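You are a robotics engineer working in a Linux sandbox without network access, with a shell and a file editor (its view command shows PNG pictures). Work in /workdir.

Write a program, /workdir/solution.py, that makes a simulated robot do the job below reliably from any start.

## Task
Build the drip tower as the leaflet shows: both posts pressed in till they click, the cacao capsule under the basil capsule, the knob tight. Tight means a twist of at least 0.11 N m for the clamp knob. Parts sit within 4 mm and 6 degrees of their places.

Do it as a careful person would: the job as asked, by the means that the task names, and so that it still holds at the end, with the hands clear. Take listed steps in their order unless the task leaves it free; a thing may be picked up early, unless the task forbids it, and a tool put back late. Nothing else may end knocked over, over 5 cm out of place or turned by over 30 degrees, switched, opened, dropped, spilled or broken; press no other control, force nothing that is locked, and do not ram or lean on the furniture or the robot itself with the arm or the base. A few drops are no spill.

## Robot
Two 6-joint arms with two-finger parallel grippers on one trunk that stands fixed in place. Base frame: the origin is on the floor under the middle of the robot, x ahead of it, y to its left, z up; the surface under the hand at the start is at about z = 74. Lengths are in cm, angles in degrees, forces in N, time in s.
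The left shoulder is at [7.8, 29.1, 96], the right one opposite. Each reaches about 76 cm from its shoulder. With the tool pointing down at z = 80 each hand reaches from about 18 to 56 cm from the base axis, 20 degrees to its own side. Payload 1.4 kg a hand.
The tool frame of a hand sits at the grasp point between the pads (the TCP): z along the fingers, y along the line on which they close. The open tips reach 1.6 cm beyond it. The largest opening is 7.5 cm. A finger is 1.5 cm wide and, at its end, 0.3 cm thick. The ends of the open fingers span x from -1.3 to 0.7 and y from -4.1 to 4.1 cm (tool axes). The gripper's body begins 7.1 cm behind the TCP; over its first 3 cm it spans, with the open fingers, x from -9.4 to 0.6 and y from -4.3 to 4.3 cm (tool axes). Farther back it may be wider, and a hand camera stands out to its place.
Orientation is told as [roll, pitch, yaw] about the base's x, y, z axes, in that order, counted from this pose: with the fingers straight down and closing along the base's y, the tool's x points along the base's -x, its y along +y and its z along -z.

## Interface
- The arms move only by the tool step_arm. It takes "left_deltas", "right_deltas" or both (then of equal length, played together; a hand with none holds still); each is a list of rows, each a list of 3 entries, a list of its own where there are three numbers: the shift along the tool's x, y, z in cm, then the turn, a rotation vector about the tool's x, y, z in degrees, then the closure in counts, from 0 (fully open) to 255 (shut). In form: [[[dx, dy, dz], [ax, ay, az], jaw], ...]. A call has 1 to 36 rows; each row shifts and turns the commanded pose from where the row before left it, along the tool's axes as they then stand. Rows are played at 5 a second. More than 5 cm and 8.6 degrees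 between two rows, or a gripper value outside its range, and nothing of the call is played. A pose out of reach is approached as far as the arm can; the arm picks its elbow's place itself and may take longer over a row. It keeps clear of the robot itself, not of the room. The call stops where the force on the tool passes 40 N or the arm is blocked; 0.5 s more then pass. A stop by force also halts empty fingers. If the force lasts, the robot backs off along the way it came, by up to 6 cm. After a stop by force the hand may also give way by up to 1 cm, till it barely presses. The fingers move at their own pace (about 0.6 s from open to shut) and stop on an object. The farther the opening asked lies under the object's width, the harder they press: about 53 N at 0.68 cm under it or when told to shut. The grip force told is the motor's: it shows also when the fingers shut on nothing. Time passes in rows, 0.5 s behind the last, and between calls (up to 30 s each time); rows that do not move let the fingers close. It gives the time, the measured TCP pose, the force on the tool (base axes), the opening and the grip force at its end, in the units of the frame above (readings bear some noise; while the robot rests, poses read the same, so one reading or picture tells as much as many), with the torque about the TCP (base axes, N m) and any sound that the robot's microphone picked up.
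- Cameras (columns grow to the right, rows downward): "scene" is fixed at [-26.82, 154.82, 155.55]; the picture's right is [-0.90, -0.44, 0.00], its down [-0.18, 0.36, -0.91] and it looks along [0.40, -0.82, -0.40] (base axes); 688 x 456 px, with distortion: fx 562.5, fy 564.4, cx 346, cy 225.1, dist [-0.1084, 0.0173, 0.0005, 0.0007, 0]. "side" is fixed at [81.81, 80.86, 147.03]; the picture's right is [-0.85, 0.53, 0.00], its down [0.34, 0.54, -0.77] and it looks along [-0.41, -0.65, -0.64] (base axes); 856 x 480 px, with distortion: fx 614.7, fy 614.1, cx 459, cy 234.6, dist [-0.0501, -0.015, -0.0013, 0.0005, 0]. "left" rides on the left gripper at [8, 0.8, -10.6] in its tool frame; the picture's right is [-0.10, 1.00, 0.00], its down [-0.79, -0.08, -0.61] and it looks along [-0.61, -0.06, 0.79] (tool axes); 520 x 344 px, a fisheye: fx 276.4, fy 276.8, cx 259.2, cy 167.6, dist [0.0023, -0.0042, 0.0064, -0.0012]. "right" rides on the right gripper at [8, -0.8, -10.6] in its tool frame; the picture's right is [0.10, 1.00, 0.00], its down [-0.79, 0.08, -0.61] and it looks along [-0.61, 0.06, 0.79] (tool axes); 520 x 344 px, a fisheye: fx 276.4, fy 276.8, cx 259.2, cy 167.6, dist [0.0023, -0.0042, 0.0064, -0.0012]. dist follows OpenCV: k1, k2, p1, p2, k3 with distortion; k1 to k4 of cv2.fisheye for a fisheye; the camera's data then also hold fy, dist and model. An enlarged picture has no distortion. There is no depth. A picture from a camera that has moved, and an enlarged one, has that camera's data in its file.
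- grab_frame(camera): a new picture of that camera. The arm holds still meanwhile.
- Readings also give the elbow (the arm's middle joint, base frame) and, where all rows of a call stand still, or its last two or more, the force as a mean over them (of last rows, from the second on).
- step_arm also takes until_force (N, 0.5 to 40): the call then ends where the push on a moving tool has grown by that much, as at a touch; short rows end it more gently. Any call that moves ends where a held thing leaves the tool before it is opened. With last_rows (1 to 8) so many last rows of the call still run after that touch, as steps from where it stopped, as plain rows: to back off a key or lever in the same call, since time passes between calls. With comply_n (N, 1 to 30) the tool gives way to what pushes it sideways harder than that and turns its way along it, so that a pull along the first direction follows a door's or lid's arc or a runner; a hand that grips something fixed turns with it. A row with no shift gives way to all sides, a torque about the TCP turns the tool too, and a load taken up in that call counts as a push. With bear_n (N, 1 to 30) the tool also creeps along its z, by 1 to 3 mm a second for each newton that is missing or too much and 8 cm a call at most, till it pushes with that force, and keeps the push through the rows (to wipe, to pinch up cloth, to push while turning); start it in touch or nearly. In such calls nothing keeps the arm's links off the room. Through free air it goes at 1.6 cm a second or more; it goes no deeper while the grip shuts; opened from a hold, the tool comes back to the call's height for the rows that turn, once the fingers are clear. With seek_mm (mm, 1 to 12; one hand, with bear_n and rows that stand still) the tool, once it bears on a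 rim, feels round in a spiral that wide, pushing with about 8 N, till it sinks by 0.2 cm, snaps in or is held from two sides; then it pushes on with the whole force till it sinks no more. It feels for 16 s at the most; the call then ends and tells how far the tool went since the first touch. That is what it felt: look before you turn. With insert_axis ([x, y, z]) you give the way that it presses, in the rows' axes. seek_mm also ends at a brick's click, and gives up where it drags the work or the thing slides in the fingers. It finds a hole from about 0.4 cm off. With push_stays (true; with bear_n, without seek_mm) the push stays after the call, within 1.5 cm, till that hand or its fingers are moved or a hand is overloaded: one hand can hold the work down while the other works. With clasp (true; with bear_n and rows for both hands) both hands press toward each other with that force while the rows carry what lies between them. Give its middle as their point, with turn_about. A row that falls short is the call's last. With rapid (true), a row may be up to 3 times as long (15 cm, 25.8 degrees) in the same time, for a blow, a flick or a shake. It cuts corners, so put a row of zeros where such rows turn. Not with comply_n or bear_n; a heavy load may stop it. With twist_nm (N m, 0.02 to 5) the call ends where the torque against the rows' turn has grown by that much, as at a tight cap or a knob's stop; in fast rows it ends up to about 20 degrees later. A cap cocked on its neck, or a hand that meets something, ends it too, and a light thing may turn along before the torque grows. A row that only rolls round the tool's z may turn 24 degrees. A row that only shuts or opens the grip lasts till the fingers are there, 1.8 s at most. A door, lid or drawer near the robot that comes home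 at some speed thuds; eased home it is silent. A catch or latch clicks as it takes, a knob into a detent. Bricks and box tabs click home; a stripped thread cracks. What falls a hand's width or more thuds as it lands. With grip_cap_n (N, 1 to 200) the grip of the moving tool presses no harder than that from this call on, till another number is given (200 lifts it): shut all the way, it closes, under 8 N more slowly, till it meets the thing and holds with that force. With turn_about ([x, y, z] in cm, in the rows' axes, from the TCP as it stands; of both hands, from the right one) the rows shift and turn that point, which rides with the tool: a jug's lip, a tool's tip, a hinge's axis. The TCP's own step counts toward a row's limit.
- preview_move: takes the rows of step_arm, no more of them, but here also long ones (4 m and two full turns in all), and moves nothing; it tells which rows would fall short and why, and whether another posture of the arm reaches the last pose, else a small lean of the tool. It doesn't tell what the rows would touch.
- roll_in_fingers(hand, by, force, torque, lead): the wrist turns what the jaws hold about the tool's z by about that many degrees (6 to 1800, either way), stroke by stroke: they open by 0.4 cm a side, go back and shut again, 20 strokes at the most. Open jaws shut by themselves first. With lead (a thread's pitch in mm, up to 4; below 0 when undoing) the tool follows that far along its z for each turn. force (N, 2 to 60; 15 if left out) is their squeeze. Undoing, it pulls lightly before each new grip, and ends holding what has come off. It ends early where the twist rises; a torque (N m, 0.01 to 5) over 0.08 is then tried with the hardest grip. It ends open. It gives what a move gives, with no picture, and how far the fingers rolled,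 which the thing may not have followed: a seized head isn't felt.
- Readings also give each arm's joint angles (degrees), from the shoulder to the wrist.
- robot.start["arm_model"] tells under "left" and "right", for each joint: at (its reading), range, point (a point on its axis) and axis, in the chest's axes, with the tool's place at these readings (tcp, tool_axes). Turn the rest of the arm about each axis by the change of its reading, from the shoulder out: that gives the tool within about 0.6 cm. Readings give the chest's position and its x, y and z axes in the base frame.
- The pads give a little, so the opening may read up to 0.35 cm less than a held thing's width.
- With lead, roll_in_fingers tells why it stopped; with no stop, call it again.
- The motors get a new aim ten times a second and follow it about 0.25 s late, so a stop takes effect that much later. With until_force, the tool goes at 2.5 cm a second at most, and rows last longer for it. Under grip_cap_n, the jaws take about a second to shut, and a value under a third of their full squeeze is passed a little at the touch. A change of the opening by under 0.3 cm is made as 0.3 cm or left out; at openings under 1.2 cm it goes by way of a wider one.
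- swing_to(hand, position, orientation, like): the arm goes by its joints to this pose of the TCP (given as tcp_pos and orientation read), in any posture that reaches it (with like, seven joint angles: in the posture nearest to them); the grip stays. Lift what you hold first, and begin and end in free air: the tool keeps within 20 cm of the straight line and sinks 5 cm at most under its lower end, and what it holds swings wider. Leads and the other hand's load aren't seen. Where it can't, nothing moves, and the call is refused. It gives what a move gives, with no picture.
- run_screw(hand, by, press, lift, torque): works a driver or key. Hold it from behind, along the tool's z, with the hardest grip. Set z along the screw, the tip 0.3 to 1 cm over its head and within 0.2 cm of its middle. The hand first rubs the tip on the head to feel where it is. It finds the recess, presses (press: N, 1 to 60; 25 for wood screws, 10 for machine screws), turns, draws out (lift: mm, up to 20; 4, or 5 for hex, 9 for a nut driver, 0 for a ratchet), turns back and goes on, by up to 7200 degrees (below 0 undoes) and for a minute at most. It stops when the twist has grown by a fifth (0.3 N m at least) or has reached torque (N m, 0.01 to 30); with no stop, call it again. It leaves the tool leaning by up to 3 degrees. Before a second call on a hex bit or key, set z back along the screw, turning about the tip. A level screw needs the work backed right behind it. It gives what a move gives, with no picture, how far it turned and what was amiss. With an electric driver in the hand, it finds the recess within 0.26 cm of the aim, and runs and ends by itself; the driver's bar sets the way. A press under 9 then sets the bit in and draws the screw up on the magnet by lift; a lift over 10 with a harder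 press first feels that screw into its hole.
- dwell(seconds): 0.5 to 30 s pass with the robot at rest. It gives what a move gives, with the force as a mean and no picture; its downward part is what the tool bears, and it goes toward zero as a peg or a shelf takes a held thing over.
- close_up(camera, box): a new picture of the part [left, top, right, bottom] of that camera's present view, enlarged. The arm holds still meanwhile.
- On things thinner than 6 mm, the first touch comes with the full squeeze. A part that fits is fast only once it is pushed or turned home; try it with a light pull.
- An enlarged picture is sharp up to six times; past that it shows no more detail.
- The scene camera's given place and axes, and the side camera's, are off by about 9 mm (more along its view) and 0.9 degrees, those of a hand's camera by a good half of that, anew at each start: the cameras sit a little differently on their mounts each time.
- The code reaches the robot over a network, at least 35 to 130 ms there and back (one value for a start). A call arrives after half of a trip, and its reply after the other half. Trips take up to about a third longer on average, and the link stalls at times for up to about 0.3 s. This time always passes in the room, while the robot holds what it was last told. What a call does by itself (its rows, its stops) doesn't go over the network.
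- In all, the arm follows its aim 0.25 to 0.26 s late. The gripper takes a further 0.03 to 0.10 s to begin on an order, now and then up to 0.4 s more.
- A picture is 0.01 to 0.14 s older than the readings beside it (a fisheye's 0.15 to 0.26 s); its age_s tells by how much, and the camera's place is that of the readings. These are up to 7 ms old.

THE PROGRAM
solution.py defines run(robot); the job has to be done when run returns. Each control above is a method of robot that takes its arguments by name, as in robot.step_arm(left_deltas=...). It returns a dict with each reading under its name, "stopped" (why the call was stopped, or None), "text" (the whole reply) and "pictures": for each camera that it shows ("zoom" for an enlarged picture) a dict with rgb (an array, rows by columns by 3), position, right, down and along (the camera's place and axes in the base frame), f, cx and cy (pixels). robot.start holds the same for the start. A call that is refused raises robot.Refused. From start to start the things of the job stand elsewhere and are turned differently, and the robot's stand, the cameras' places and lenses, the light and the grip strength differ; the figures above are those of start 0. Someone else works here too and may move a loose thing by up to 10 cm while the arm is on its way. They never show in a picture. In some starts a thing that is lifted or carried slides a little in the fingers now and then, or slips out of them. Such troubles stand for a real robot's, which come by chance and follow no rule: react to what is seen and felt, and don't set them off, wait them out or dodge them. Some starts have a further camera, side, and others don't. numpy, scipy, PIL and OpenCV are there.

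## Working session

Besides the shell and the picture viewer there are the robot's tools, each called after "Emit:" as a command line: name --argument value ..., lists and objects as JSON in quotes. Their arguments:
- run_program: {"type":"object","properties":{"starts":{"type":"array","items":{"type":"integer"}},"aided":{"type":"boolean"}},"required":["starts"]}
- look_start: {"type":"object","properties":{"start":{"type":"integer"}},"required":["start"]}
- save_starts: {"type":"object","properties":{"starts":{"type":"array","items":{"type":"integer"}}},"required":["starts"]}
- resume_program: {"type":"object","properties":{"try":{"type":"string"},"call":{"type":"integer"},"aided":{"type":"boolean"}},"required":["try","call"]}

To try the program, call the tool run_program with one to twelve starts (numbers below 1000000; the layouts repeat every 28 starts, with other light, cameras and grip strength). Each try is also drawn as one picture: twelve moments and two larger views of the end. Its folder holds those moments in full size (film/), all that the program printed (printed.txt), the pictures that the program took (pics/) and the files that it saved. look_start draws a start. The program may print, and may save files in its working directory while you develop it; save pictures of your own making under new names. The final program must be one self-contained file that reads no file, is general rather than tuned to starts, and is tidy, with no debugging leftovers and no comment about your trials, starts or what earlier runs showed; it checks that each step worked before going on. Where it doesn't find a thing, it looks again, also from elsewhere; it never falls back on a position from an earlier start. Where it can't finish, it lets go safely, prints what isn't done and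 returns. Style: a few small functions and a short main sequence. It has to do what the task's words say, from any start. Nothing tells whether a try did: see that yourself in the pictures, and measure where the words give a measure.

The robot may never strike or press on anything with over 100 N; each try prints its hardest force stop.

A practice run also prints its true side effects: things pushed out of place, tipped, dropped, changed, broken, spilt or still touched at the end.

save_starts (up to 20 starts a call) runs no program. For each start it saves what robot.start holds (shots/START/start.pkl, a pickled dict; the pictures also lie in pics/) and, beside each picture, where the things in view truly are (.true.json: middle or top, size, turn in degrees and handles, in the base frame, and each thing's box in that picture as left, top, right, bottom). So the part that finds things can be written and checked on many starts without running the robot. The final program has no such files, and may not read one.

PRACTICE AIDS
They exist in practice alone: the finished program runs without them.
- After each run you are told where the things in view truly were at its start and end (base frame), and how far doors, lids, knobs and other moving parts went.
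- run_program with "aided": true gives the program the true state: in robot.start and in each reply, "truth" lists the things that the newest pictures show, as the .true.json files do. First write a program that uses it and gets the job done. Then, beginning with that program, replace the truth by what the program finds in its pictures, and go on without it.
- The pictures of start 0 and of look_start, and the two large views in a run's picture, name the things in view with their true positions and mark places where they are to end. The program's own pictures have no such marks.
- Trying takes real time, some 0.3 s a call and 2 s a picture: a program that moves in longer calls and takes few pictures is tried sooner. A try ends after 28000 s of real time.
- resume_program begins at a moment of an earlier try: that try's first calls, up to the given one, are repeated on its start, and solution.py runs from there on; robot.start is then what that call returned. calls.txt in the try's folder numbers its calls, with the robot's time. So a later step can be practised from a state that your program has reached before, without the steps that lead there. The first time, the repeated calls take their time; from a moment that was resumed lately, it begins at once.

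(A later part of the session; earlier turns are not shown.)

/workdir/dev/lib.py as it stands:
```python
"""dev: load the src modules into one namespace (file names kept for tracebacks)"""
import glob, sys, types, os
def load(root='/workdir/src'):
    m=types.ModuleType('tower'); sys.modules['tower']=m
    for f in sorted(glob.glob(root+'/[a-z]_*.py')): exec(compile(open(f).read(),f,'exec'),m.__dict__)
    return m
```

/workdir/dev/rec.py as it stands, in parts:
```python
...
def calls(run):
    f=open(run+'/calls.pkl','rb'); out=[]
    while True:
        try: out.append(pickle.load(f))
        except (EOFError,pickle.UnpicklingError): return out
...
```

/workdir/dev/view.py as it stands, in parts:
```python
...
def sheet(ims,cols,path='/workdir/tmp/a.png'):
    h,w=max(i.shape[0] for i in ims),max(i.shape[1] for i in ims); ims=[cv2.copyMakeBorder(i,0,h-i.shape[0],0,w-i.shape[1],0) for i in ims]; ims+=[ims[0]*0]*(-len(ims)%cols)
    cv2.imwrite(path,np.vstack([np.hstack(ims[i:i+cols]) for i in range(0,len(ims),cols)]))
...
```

```bash
cd /workdir; grep -v "look\|push" runs/014_start1/log.txt | cut -c1-150 | head -220
```

```text
 191  241.8  take small flask left tilt20 cost1.6
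 202  241.8   held w 5.7 f 16.1 [ 0.02  0.06  0.15  0.28 -0.64  5.86]
 204  268.4  drop miss mm [ 2.09  0.5  -0.57] [-0.09  0.3  -0.2 ]
 205  271.0  drop miss mm [-0.07 -0.71  0.14] [-0.06  0.01  0.07]
 206  273.6  drop miss mm [0.3  0.39 1.04] [ 0.15  0.32 -0.11]
 207  274.9  down miss mm [-0.25  0.02 -0.24]
 208  276.1  down miss mm [-0.42  0.17 -1.52]
 210  276.1  shot left 0.6879290791941551
 210  276.1  no view 5
 210  276.1  no view 30
 213  276.1  shot right 0.4951948097744631
 217  276.1  shot right 0.6594393842810303
 224  312.6  back miss mm [0.44 0.77 0.38]
 225  314.0  back miss mm [ 0.31  0.01 -1.32]
 225  314.0  let_go left 5.58
 228  318.8  take drip funnel left tilt45 cost3.4
 236  318.8   !! Lost the drip funnel is not where it was
 236  318.8  TROUBLE drip funnel the drip funnel is not where it was
 236  318.8  take infusion glass left tilt25 cost1.6
 250  318.8   held w 5.14 f 16.6 [ 0.18  0.19  0.05  0.77 -1.15 -2.09]
 252  350.4  drop miss mm [1.67 0.29 2.14] [-0.31  1.04 -0.1 ]
 253  352.2  drop miss mm [-0.46  0.68 -0.65] [ 0.2  -0.02  0.25]
 254  354.1  drop miss mm [ 0.36 -1.6  -0.58] [-0.1  -0.13 -0.2 ]
 255  355.3  down miss mm [ 0.85  0.94 -1.93]
 256  356.6  down miss mm [ 1.15 -0.02 -0.45]
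 258  356.6  shot left 0.5612538671137243
 258  356.6  no view 5
 258  356.6  no view 30
 261  356.6  shot right 0.4075674588658363
 264  356.6  shot right 0.4547810421877528
 272  388.0  back miss mm [1.98 0.15 0.38]
 273  389.5  back miss mm [ 0.91  0.33 -0.67]
 273  389.5  let_go left 4.86
 276  394.3  take stem filter left tilt25 cost1.7
 287  394.3   held w 0.48 f 25.7 [ 0.04  0.04  0.12 -0.19 -0.29  0.28]
 289  412.8  drop miss mm [ 0.72  1.87 -0.3 ] [-0.17  0.57 -0.15]
 290  414.4  drop miss mm [0.34 0.06 1.31] [0.04 0.28 0.02]
 291  416.2  drop miss mm [-0.02  0.07 -0.93] [ 0.11 -0.31  0.11]
 292  417.5  down miss mm [ 0.22 -0.47 -2.84]
 293  418.7  down miss mm [-0.17 -0.43 -2.84]
 295  418.7  shot left 1.0101182855810849
 295  418.7  no view 5
 295  418.7  no view 30
 298  418.7  shot right 0.9295828489187739
 301  418.7  shot right 0.899072774499063
 308  446.4  back miss mm [ 0.39 -0.07 -0.52]
 309  447.9  back miss mm [ 0.33 -0.68 -1.18]
 309  447.9  let_go left 0.58
 312  452.6  take cacao capsule right tilt20 cost1.4
 324  452.6   held w 4.28 f 13.0 [-0.03 -0.03  0.03 -0.04  2.34 -0.35]
 326  474.4  drop miss mm [ 1.65 -0.66 -3.61] [ 0.02 -0.14  0.17]
 327  476.7  drop miss mm [-0.08  1.18  1.5 ] [-0.07  0.36  0.16]
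 328  479.1  drop miss mm [-0.37 -0.6   0.07] [ 0.21 -0.23 -0.12]
 329  480.4  down miss mm [-0.58 -0.35 -0.16]
 330  481.6  down miss mm [-0.14  0.15 -1.28]
 332  481.6  shot right 0.6592557606152626
 332  481.6  no view 5
 332  481.6  no view 30
 335  481.6  shot left 0.7694173443043633
 338  481.6  shot left 0.7971344433801646
 343  507.1   TEXT ['heard: thud, thud']
 345  510.8  back miss mm [ 2.12 -0.18  1.03]
 346  512.2  back miss mm [ 0.27 -0.4  -0.58]
 346  512.2  let_go right 4.32
 349  517.0  take drip spreader left tilt20 cost1.3
 363  517.0   held w 5.12 f 16.1 [-0.03  0.1   0.18  1.85  0.88  0.09]
 365  541.3  drop miss mm [ 0.41  0.9  -3.44] [-0.3  -0.02 -0.34]
 366  543.5  drop miss mm [0.39 0.58 0.05] [-0.01  0.11  0.11]
 367  545.8  drop miss mm [ 0.18 -0.13  2.03] [0.05 0.2  0.02]
 368  546.9  down miss mm [ 0.31 -0.76  0.73]
 369  548.1  down miss mm [-0.36 -0.2  -1.93]
 371  548.1  shot left 0.6515991471380204
 371  548.1  no view 5
 371  548.1  no view 30
 374  548.1  shot right 0.5479436859091391
 378  548.1  shot right 0.42604798156386325
 385  583.9  back miss mm [ 0.72 -0.82  0.05]
 386  585.3  back miss mm [-0.33 -1.15 -1.83]
 386  585.3  let_go left 5.12
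 389  590.0  take reservoir lid left tilt20 cost1.3
 393  590.0   !! Lost the reservoir lid is not where it was
 393  590.0  TROUBLE reservoir lid the reservoir lid is not where it was
 393  590.0  take clamp knob right tilt20 cost1.4
 406  590.0   held w 3.08 f 21.3 [ 0.04 -0.04  0.1  -1.28 -0.15 -0.38]
 408  615.8  drop miss mm [-0.02 -0.01 -1.61] [0.11 0.1  0.14]
 409  618.1  drop miss mm [ 0.9  -0.11 -0.47] [ 0.08 -0.2   0.05]
 410  620.3  drop miss mm [-0.95  0.12 -1.17] [-0.23  0.3  -0.05]
 411  621.6  down miss mm [ 0.47 -0.21  3.52]
 412  622.8  down miss mm [ 0.34 -0.1   1.46]
 414  622.8  shot right 0.6686675015055957
 414  622.8  no view 5
 414  622.8  no view 30
 417  622.8  shot left 0.907041566657979
 420  622.8  shot left 0.9230477619502206
 427  651.1  back miss mm [ 1.81  0.4  -0.1 ]
 428  652.7  back miss mm [-0.05 -0.4  -0.59]
 428  652.7  let_go right 3.10
 431  657.5  take rum reservoir left tilt25 cost1.6
 436  657.5   !! Lost the rum reservoir is not where it was
 436  657.5  TROUBLE rum reservoir the rum reservoir is not where it was
 436  657.5  take valve needle right tilt45 cost2.9
 448  657.5   held w 1.68 f 16.7 [-0.03 -0.18  0.06  0.85  0.06  0.31]
 450  689.9  drop miss mm [ 0.9  -0.52 -0.57] [-0.22  0.38  0.2 ]
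 451  692.6  drop miss mm [-0.42 -0.01 -0.59] [ 0.18 -0.41 -0.02]
 452  695.2  drop miss mm [-0.1  -0.56  0.16] [ 0.05  0.48 -0.17]
 453  696.5  down miss mm [-0.08  0.09  1.5 ]
 454  697.7  down miss mm [0.08 0.5  0.47]
 456  697.7  shot right 0.8447383690353513
 456  697.7  no view 5
 456  697.7  no view 30
 459  697.7  shot left 0.6472610790593981
 462  697.7  shot left 0.627018078842337
 469  728.1  back miss mm [ 0.45 -0.99  3.45]
 470  729.5  back miss mm [ 0.13 -0.08 -0.87]
 471  731.0  back miss mm [-0.22  0.6  -1.05]
 472  732.4  back miss mm [ 0.56 -0.62  0.05]
 473  733.8  back miss mm [ 0.42 -0.12 -0.84]
 473  733.8  let_go right 1.71
 476  738.6  take short post right tilt40 cost2.9
 487  738.6   held w 2.72 f 55.2 [-0.19 -0.43 -0.01 -1.3   1.26  1.88]
 489  757.2  drop miss mm [1.67 0.37 4.67] [ 0.55  1.58 -0.37]
 490  759.0  drop miss mm [-0.65 -2.11 -0.16] [-0.11 -0.16  0.28]
 491  760.7  drop miss mm [ 0.47  0.54 -0.73] [ 0.08  0.01 -0.12]
 492  761.9  down miss mm [ 0.04  0.43 -1.27]
 493  763.2  down miss mm [ 0.27  0.84 -0.58]
 495  763.2  shot right 0.8226394895240936
 495  763.2  no view 5
 495  763.2  no view 30
 498  763.2  shot left 0.6811317670064743
 501  763.2  shot left 0.8370331078317692
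 508  793.0  back miss mm [ 0.27 -0.03 -0.8 ]
 509  794.4  back miss mm [-0.38  0.02 -3.62]
 510  795.9  back miss mm [ -3.36  -0.69 -12.38]
 510  795.9  let_go right 2.79
 513  800.7  take long post right tilt35 cost2.5
 524  800.7   held w 2.76 f 54.9 [ 0.   -0.21  0.08 -0.18  0.16 -0.39]
 526  819.4  drop miss mm [ 1.75 -0.85  5.79] [ 0.58  1.67 -0.24]
 527  821.3  drop miss mm [0.39 0.11 0.52] [ 0.25  0.29 -0.11]
 528  823.1  drop miss mm [0.13 0.27 0.39] [-0.24 -0.21 -0.1 ]
 529  824.5  down miss mm [-0.6  -0.26 -1.32]
 530  825.7  down miss mm [-0.37 -0.06 -1.23]
 532  825.7  shot right 0.953884466168755
 532  825.7  no view 5
 532  825.7  no view 30
 535  825.7  shot left 0.9574904661809495
 538  825.7  shot left 0.9377422597445344
 545  853.9  back miss mm [ 0.71 -0.28  1.25]
 546  855.4  back miss mm [ 0.93  0.27 -1.08]
 547  856.9  back miss mm [ 0.35  1.12 -1.82]
 548  858.4  back miss mm [ 0.37 -0.58 -6.09]
 548  858.4  let_go right 2.79
 551  863.6  take small ring arm right tilt25 cost1.5
 562  863.6   held w 1.68 f 55.0 [ 0.05  0.14  0.08 -0.32  0.12 -0.71]
 564  882.2  drop miss mm [ 0.4  -1.31 -0.67] [0.12 0.4  0.01]
 565  884.5  drop miss mm [-0.52  0.25  0.33] [-0.03  0.    0.1 ]
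 566  886.8  drop miss mm [ 0.18  0.82 -0.06] [ 0.32 -0.1   0.02]
 567  888.0  down miss mm [ 0.23 -0.06 -0.65]
 568  889.2  down miss mm [-0.12 -0.58 -0.14]
 570  889.2  shot right 0.7193737606919495
 570  889.2  no view 5
 570  889.2  no view 30
 573  889.2  shot left 0.8588534089296151
 576  889.2  shot left 0.8647823709641016
 583  918.4  back miss mm [ 1.23 -0.82  0.22]
 584  919.8  back miss mm [ 1.35 -0.62 -0.49]
 584  919.8  let_go right 1.80
 587  924.6  take large ring arm right tilt25 cost1.6
 591  924.6   !! Lost the large ring arm is not where it was
 591  924.6  TROUBLE large ring arm the large ring arm is not where it was
```

View /workdir/runs/014_start1/film.png

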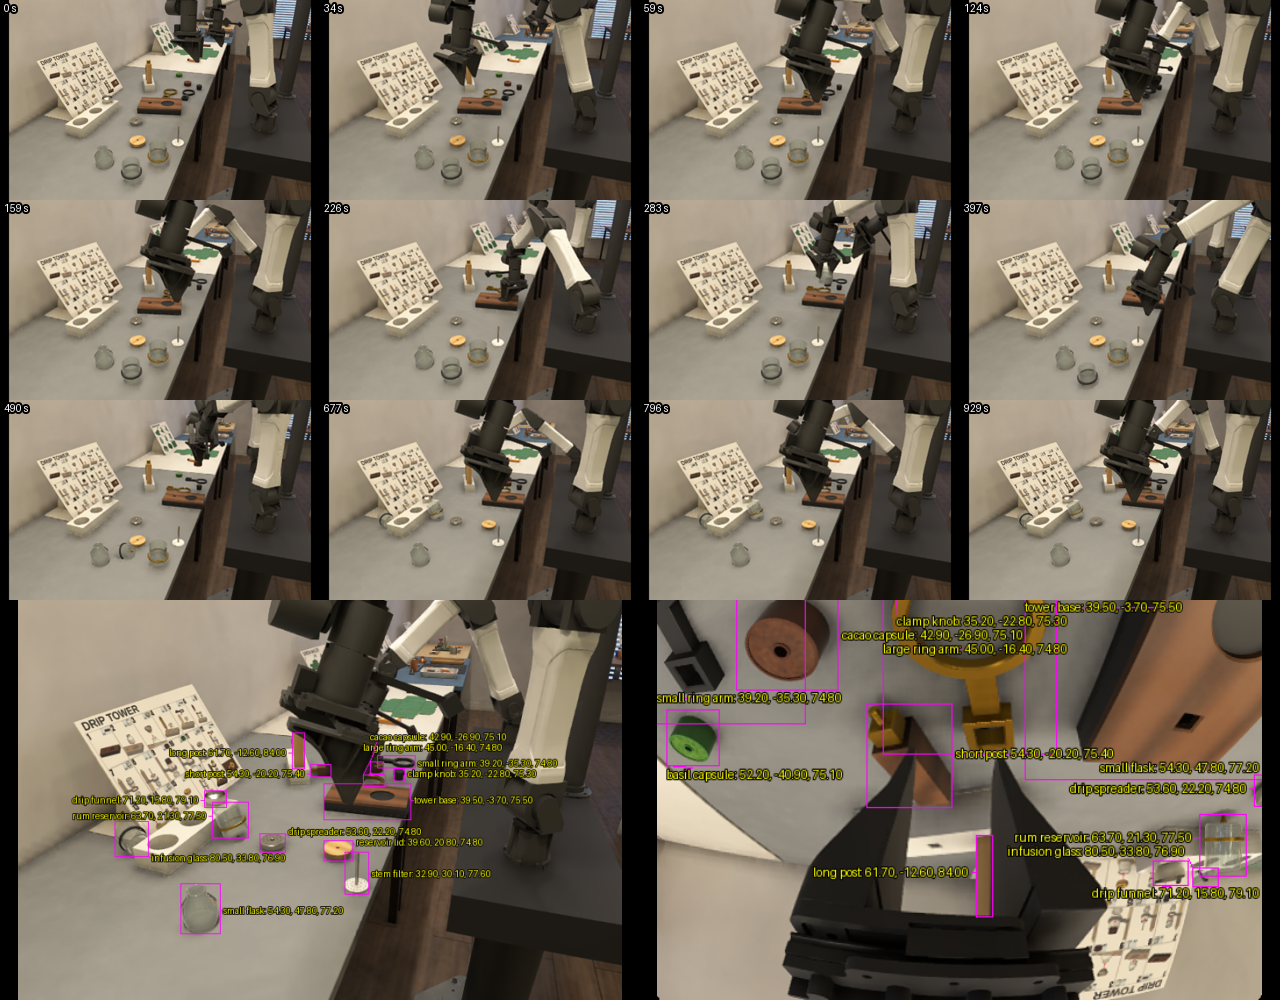

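```bash
cd /workdir/dev; python3 - <<'E'
import rec
L=rec.calls('/workdir/runs/014_start1'); last={}
for i,(k,a,r) in enumerate(L):
    for t in r.get('truth') or []:
        if t['name'] in('infusion glass','rum reservoir','reservoir lid'):
            v=(t['centre'],t['tilt'])
            if last.get(t['name'])!=v and i>70: print(i+191,k,r.get('t'),t['name'],v,t['yaw'])
            last[t['name']]=v
for i in range(147,154): k,a,r=L[i]; print(i+191,k,list(a)[:1],r.get('t'),r.get('left_tcp_pos'),r.get('left_elbow'),r.get('left_wrist_force'))
E
```

```text
266 step_arm 381.2 infusion glass ([40.3, 51.3, 79.9], 3) -90.0
267 dwell 382.3 infusion glass ([40.2, 51.4, 79.9], 3) -90.0
270 step_arm 384.5 infusion glass ([40.2, 51.5, 79.6], 3) -90.0
271 step_arm 386.6 infusion glass ([40.4, 51.8, 79.3], 3) -90.0
272 step_arm 388.0 infusion glass ([40.2, 51.7, 78.3], 3) -90.0
273 step_arm 389.5 infusion glass ([40.2, 51.7, 77.5], 2) -90.0
275 step_arm 391.6 infusion glass ([41.4, 52.1, 76.3], 0) -91.0
276 step_arm 394.3 infusion glass ([41.6, 52.2, 75.4], 0) -91.0
277 step_arm 397.4 infusion glass ([41.9, 52.3, 75.4], 0) -91.0
278 dwell 398.5 infusion glass ([42.0, 52.4, 75.4], 0) -91.0
279 close_up None infusion glass ([42.1, 52.4, 75.4], 0) -91.0
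280 step_arm 400.2 infusion glass ([42.2, 52.5, 75.4], 0) -91.0
281 dwell 401.3 infusion glass ([42.3, 52.5, 75.4], 0) -91.0
283 step_arm 403.4 infusion glass ([42.4, 52.6, 75.4], 0) -91.0
284 step_arm 405.4 infusion glass ([42.6, 52.7, 75.4], 0) -91.0
285 step_arm 406.9 infusion glass ([42.7, 52.7, 75.4], 0) -91.0
286 dwell 408.0 infusion glass ([42.8, 52.8, 75.4], 0) -91.0
287 close_up None infusion glass ([42.9, 52.8, 75.4], 0) -91.0
288 step_arm 411.1 infusion glass ([47.4, 52.6, 74.8], 25) -90.0
289 step_arm 412.8 infusion glass ([52.1, 53.7, 74.8], 103) -81.0
290 step_arm 414.4 infusion glass ([60.6, 54.4, 74.8], 101) -84.0
291 step_arm 416.2 infusion glass ([70.1, 54.8, 74.8], 102) -86.0
292 step_arm 417.5 infusion glass ([76.5, 54.8, 74.8], 101) -88.0
293 step_arm 418.7 infusion glass ([83.0, 54.6, 74.8], 102) -90.0
294 dwell 419.8 infusion glass ([88.7, 54.3, 74.8], 102) -91.0
295 close_up None infusion glass ([89.4, 54.2, 74.9], 101) -92.0
296 step_arm 425.3 infusion glass ([96.3, 59.5, 74.9], 102) -89.0
297 dwell 426.4 infusion glass ([96.0, 60.0, 74.8], 99) -88.0
298 close_up None infusion glass ([95.9, 60.0, 74.8], 99) -88.0
299 step_arm 430.3 infusion glass ([92.5, 57.6, 74.8], 99) -88.0
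300 dwell 431.4 infusion glass ([91.5, 56.9, 74.8], 99) -88.0
301 close_up None infusion glass ([91.4, 56.9, 74.8], 99) -88.0
302 step_arm 437.1 infusion glass ([86.4, 53.4, 74.8], 99) -88.0
303 step_arm 439.8 infusion glass ([84.0, 51.8, 74.8], 99) -88.0
304 dwell 440.9 infusion glass ([83.0, 51.1, 74.8], 99) -88.0
305 close_up None infusion glass ([82.9, 51.0, 74.8], 99) -88.0
306 step_arm 442.9 infusion glass ([81.1, 49.8, 74.8], 99) -88.0
307 step_arm 445.0 infusion glass ([79.3, 48.6, 74.8], 99) -88.0
308 step_arm 446.4 infusion glass ([78.0, 47.7, 74.8], 99) -88.0
309 step_arm 447.9 infusion glass ([76.7, 46.8, 74.8], 99) -88.0
310 step_arm 448.7 infusion glass ([75.9, 46.3, 74.8], 99) -88.0
311 step_arm 450.0 infusion glass ([74.8, 45.5, 74.8], 99) -88.0
312 step_arm 452.6 infusion glass ([72.4, 43.9, 74.8], 99) -88.0
313 step_arm 455.4 infusion glass ([69.6, 42.3, 75.1], 99) -88.0
314 step_arm 458.5 infusion glass ([63.8, 42.1, 75.1], 99) -88.0
315 dwell 459.7 infusion glass ([61.6, 42.1, 75.1], 99) -88.0
316 close_up None infusion glass ([61.3, 42.1, 75.1], 99) -88.0
317 step_arm 461.3 infusion glass ([60.1, 42.1, 74.9], 112) -88.0
318 dwell 462.6 infusion glass ([59.6, 42.1, 74.9], 112) -88.0
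320 step_arm 464.9 infusion glass ([58.6, 42.0, 74.9], 112) -88.0
321 step_arm 467.1 infusion glass ([57.7, 42.0, 75.0], 112) -88.0
322 step_arm 468.6 infusion glass ([57.1, 42.0, 75.0], 112) -88.0
323 dwell 469.7 infusion glass ([56.6, 42.0, 74.9], 112) -88.0
324 close_up None infusion glass ([56.6, 42.0, 75.0], 112) -88.0
325 step_arm 472.2 infusion glass ([55.6, 41.9, 75.0], 112) -88.0
326 step_arm 474.4 infusion glass ([54.6, 41.9, 74.9], 112) -88.0
327 step_arm 476.7 infusion glass ([53.7, 41.9, 74.9], 112) -88.0
328 step_arm 479.1 infusion glass ([52.7, 41.9, 74.9], 112) -88.0
329 step_arm 480.4 infusion glass ([52.2, 41.8, 75.0], 112) -88.0
330 step_arm 481.6 infusion glass ([51.7, 41.8, 74.9], 112) -88.0
331 dwell 482.8 infusion glass ([51.2, 41.8, 75.0], 112) -88.0
332 close_up None infusion glass ([51.1, 41.8, 75.0], 112) -88.0
333 step_arm 488.6 infusion glass ([48.8, 41.7, 75.0], 112) -88.0
334 dwell 489.8 infusion glass ([48.3, 41.7, 74.9], 112) -88.0
335 close_up None infusion glass ([48.2, 41.7, 74.9], 112) -88.0
336 step_arm 493.7 infusion glass ([46.7, 41.7, 75.0], 112) -88.0
337 dwell 494.8 infusion glass ([46.2, 41.6, 74.9], 112) -88.0
338 close_up None infusion glass ([46.2, 41.6, 75.0], 112) -88.0
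339 step_arm 501.2 infusion glass ([43.6, 41.6, 75.0], 112) -88.0
340 step_arm 503.7 infusion glass ([42.6, 41.5, 74.9], 112) -88.0
341 dwell 504.9 infusion glass ([42.1, 41.5, 74.9], 112) -88.0
343 step_arm 507.1 infusion glass ([85.6, 47.3, 77.0], 98) -145.0
343 step_arm 507.1 rum reservoir ([63.7, 21.3, 77.5], 20) 27.0
343 step_arm 507.1 reservoir lid ([39.6, 20.8, 74.8], 0) 27.0
344 step_arm 509.4 infusion glass ([80.5, 33.8, 76.9], 82) -114.0
338 close_up ['camera'] None None None None
339 step_arm ['left_deltas'] 501.2 [30.69, 46.65, 102.2] [6.41, 30.22, 122.39] [-2.8, -1.9, -3.6]
340 step_arm ['right_deltas'] 503.7 [30.69, 46.67, 102.22] [6.41, 30.22, 122.39] [-0.3, -0.1, 0.1]
341 dwell ['seconds'] 504.9 [30.69, 46.67, 102.23] [6.41, 30.22, 122.39] [0.4, 0.5, -1.3]
342 close_up ['camera'] None None None None
343 step_arm ['right_deltas'] 507.1 [30.67, 46.7, 102.24] [6.41, 30.22, 122.39] [-0.9, -1.2, -0.4]
344 step_arm ['right_deltas'] 509.4 [30.68, 46.69, 102.22] [6.41, 30.22, 122.39] [0.4, 0.2, -0.7]
```

```bash
cd /workdir; ls runs/014_start1/film; python3 - <<'E'
import cv2,glob,numpy as np
fs=sorted(glob.glob('runs/014_start1/film/*'))
ims=[cv2.imread(f) for f in fs]; print([i.shape for i in ims][:3])
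c=[cv2.resize(ims[k][280:456,180:440],None,fx=2,fy=2,interpolation=cv2.INTER_CUBIC) for k in (6,7,8)]
cv2.imwrite('tmp/a.png',np.hstack(c))
E
cd dev; python3 - <<'E'
import rec
L=rec.calls('/workdir/runs/014_start1')
for i in (80,82,83,84,85,86,100):
    k,a,r=L[i]; print(i+191,r.get('left_gripper_width'),r.get('left_tcp_pos'),[t for t in r.get('truth') or [] if t['name']=='infusion glass'])
E
```

```text
00_0s.png
01_34s.png
02_59s.png
03_124s.png
04_159s.png
05_226s.png
06_283s.png
07_397s.png
08_490s.png
09_677s.png
10_796s.png
11_929s.png
[(400, 640, 3), (400, 640, 3), (400, 640, 3)]
271 5.1 [40.1, 52.28, 82.49] [{'name': 'infusion glass', 'centre': [40.4, 51.8, 79.3], 'size': [6.0, 6.0, 6.9], 'yaw': -90.0, 'tilt': 3, 'foot_top_z': [75.7, 83.0]}]
273 5.12 [39.98, 52.2, 80.64] [{'name': 'infusion glass', 'centre': [40.2, 51.7, 77.5], 'size': [6.0, 6.0, 6.9], 'yaw': -90.0, 'tilt': 2, 'foot_top_z': [73.8, 81.1]}]
274 5.12 [40.02, 52.12, 80.66] [{'name': 'infusion glass', 'centre': [40.2, 51.7, 77.5], 'size': [6.0, 6.0, 6.9], 'yaw': -90.0, 'tilt': 2, 'foot_top_z': [73.8, 81.1]}]
275 6.6 [39.97, 52.13, 80.63] [{'name': 'infusion glass', 'centre': [41.4, 52.1, 76.3], 'size': [6.0, 6.0, 6.9], 'yaw': -91.0, 'tilt': 0, 'foot_top_z': [72.8, 79.7]}]
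276 6.6 [37.48, 50.58, 86.98] [{'name': 'infusion glass', 'centre': [41.6, 52.2, 75.4], 'size': [6.0, 6.0, 6.9], 'yaw': -91.0, 'tilt': 0, 'foot_top_z': [71.9, 78.9]}]
277 2.72 [29.79, 29.34, 88.1] [{'name': 'infusion glass', 'centre': [41.9, 52.3, 75.4], 'size': [6.0, 6.0, 6.9], 'yaw': -91.0, 'tilt': 0, 'foot_top_z': [71.9, 78.9]}]
291 0.48 [35.94, 9.6, 99.39] [{'name': 'infusion glass', 'centre': [70.1, 54.8, 74.8], 'size': [6.0, 6.0, 6.9], 'yaw': -86.0, 'tilt': 102, 'foot_top_z': [70.6, 79.0]}]
```

View /workdir/tmp/a.png

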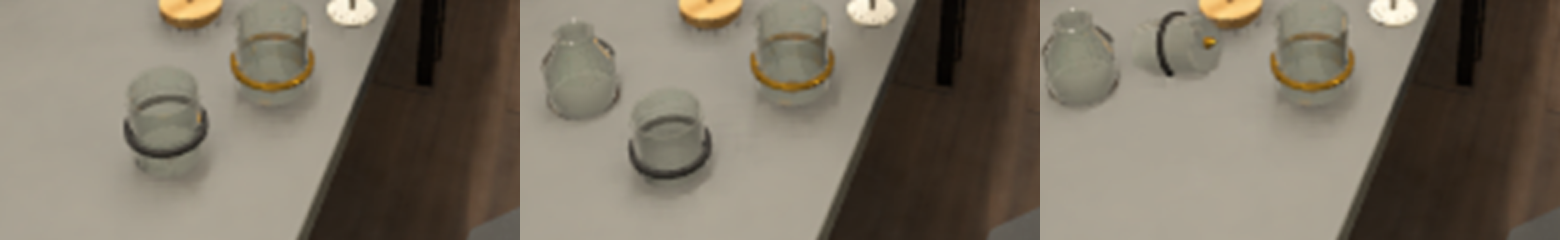

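```bash
cd /workdir/dev
cat > ph.py <<'E'
"""dev: photos of held parts"""
import lib,pickle,view,cv2,numpy as np,sys
m=lib.load()
def load(run='014_start1'): return pickle.load(open(f'/workdir/runs/{run}/photos.pkl','rb'))
if __name__=='__main__':
    S=load(); ims=[]
    for n in sys.argv[1:]:
        k=[x for x in S if n in x][0]
        for s in S[k]: ims.append((255*(s['rgb'][:,:,::-1]/255)**.7).astype(np.uint8))
    view.sheet(ims,3)
E
python3 ph.py flask glass filter
```

```text
(no output)
```

View /workdir/tmp/a.png

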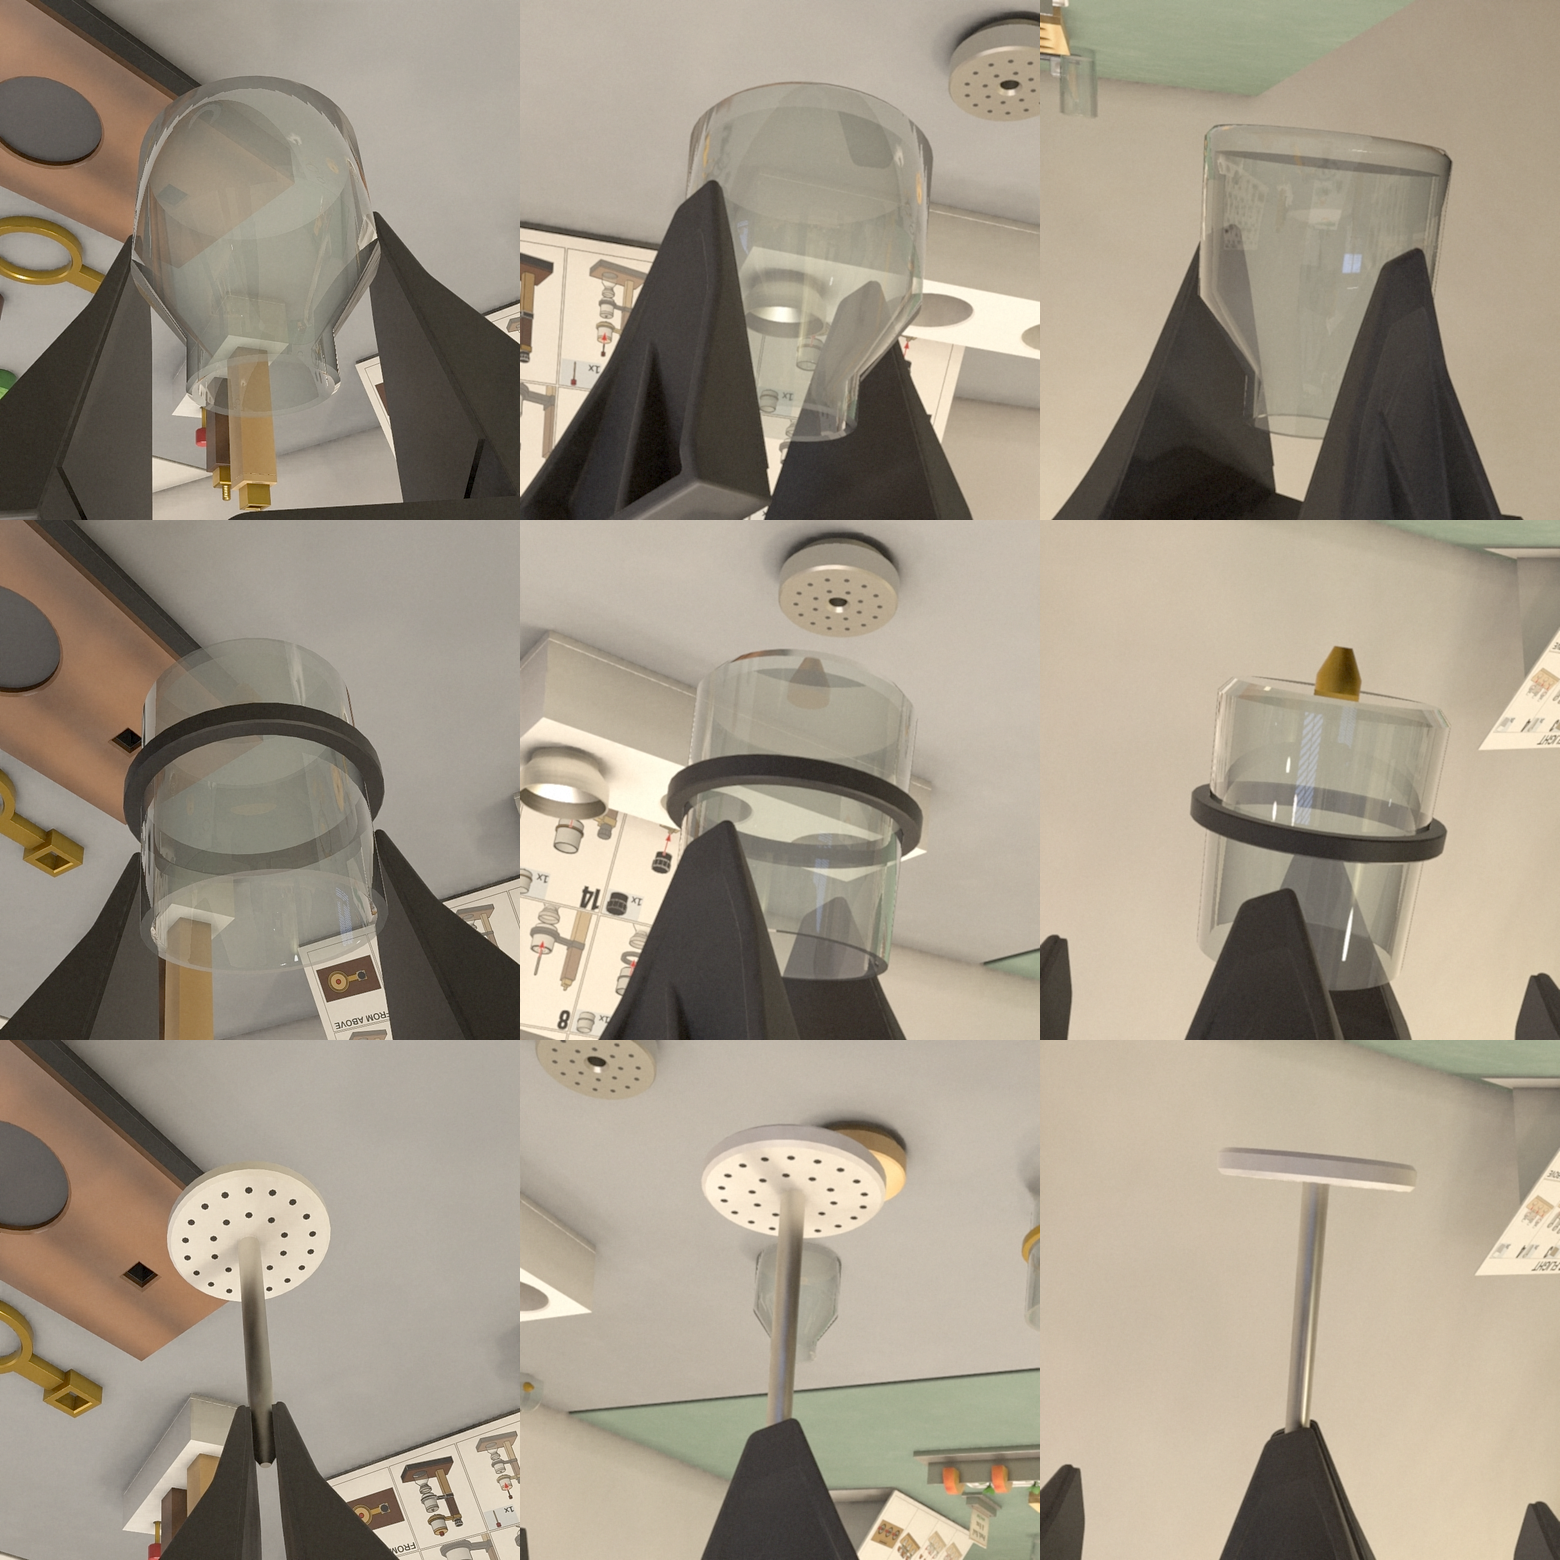

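```bash
cd /workdir/dev; cat > ph2.py <<'E'
from ph import *
S=load(); ims=[]
for n in sys.argv[1:]:
    k=[x for x in S if n in x][0]
    for s in S[k]: ims.append((255*(s['rgb'][60:460,:,::-1]/255)**.7).astype(np.uint8))
view.sheet(ims,3)
E
python3 ph2.py cacao spreader knob needle
```

```text
(no output)
```

View /workdir/tmp/a.png

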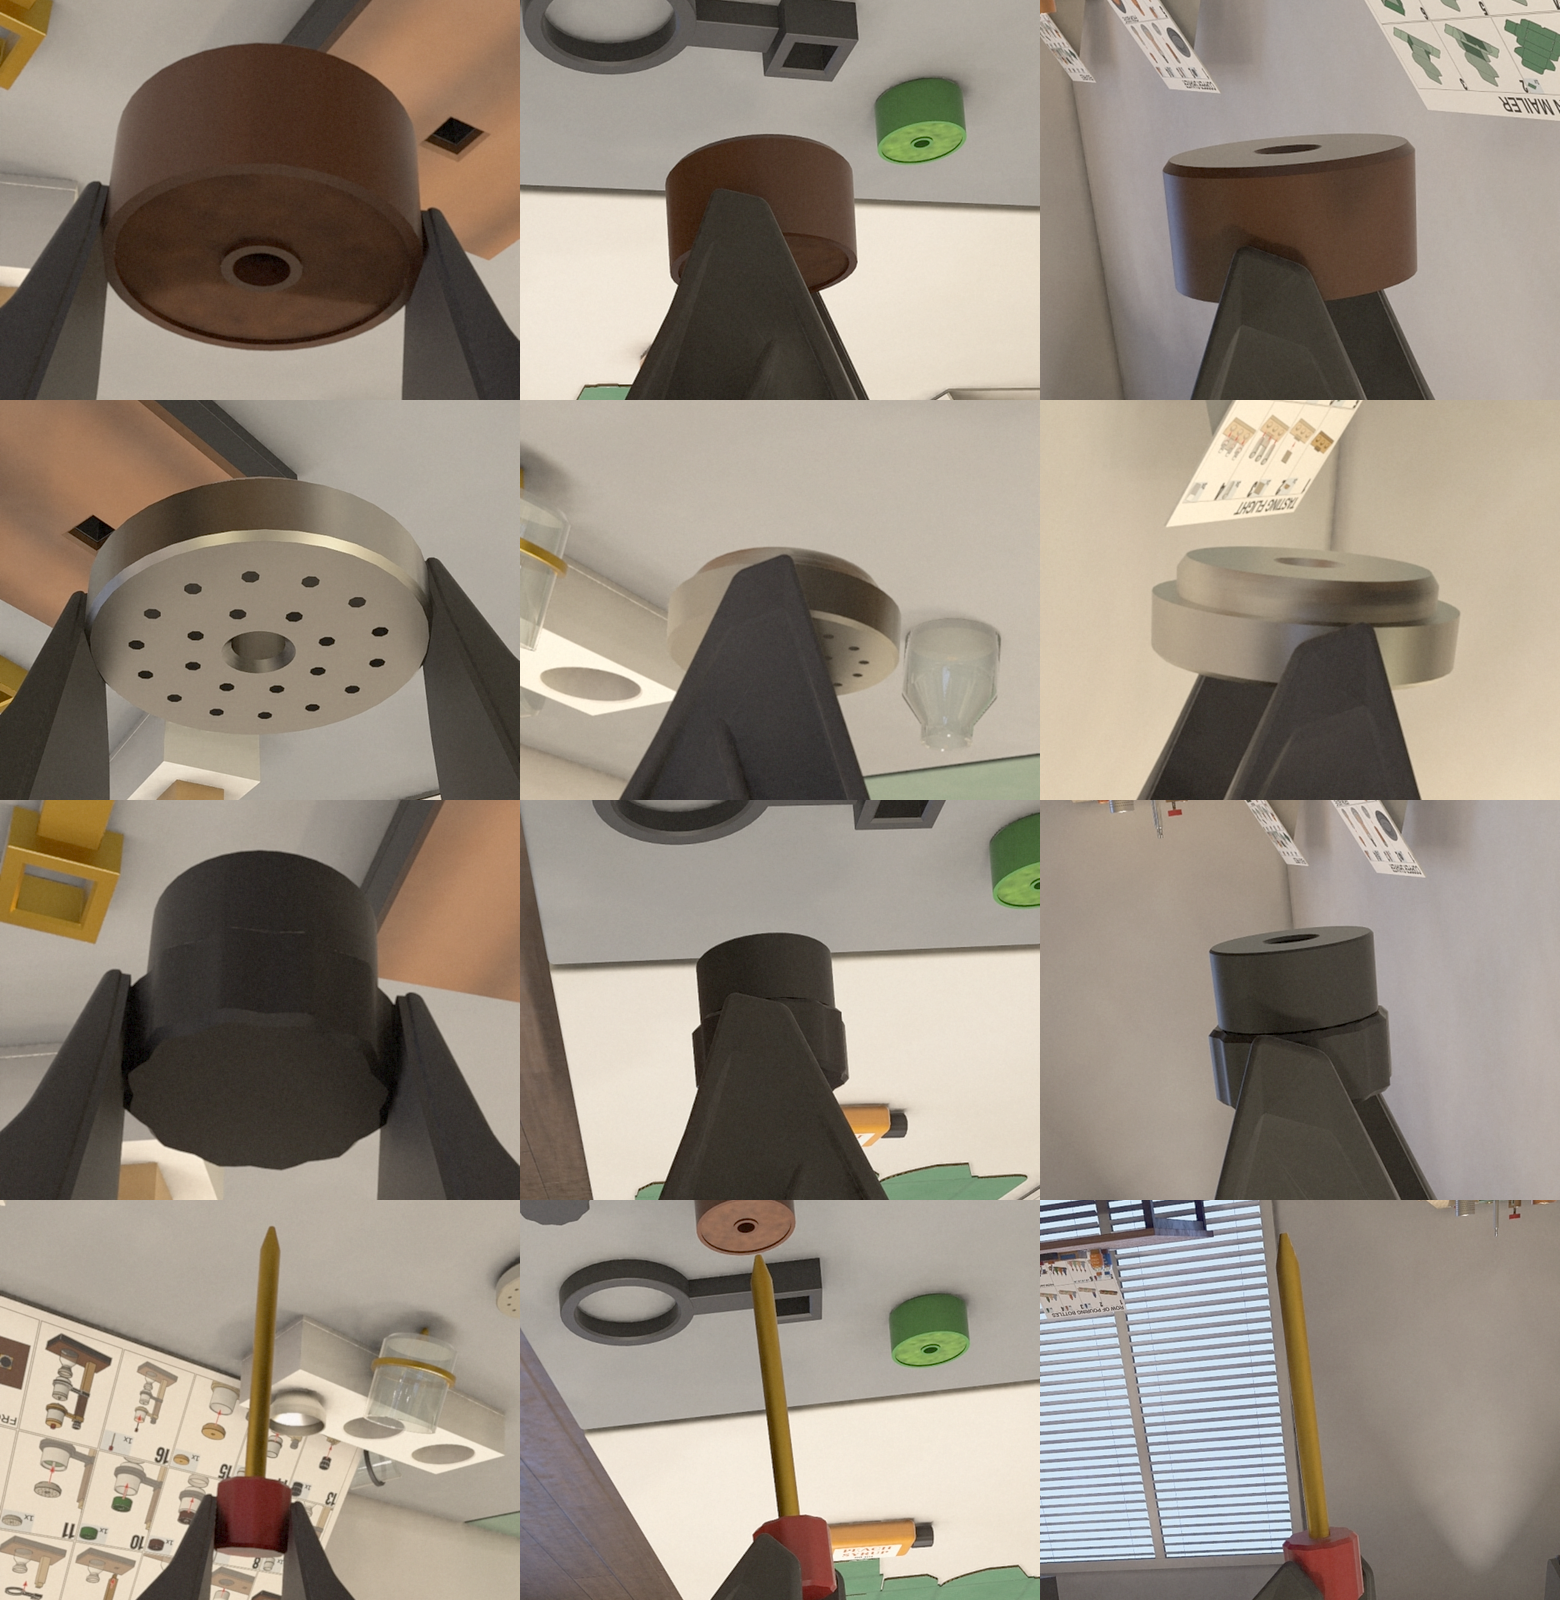

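```bash
cd /workdir/dev; python3 ph.py "short post" "long post" "small ring"
```

```text
(no output)
```

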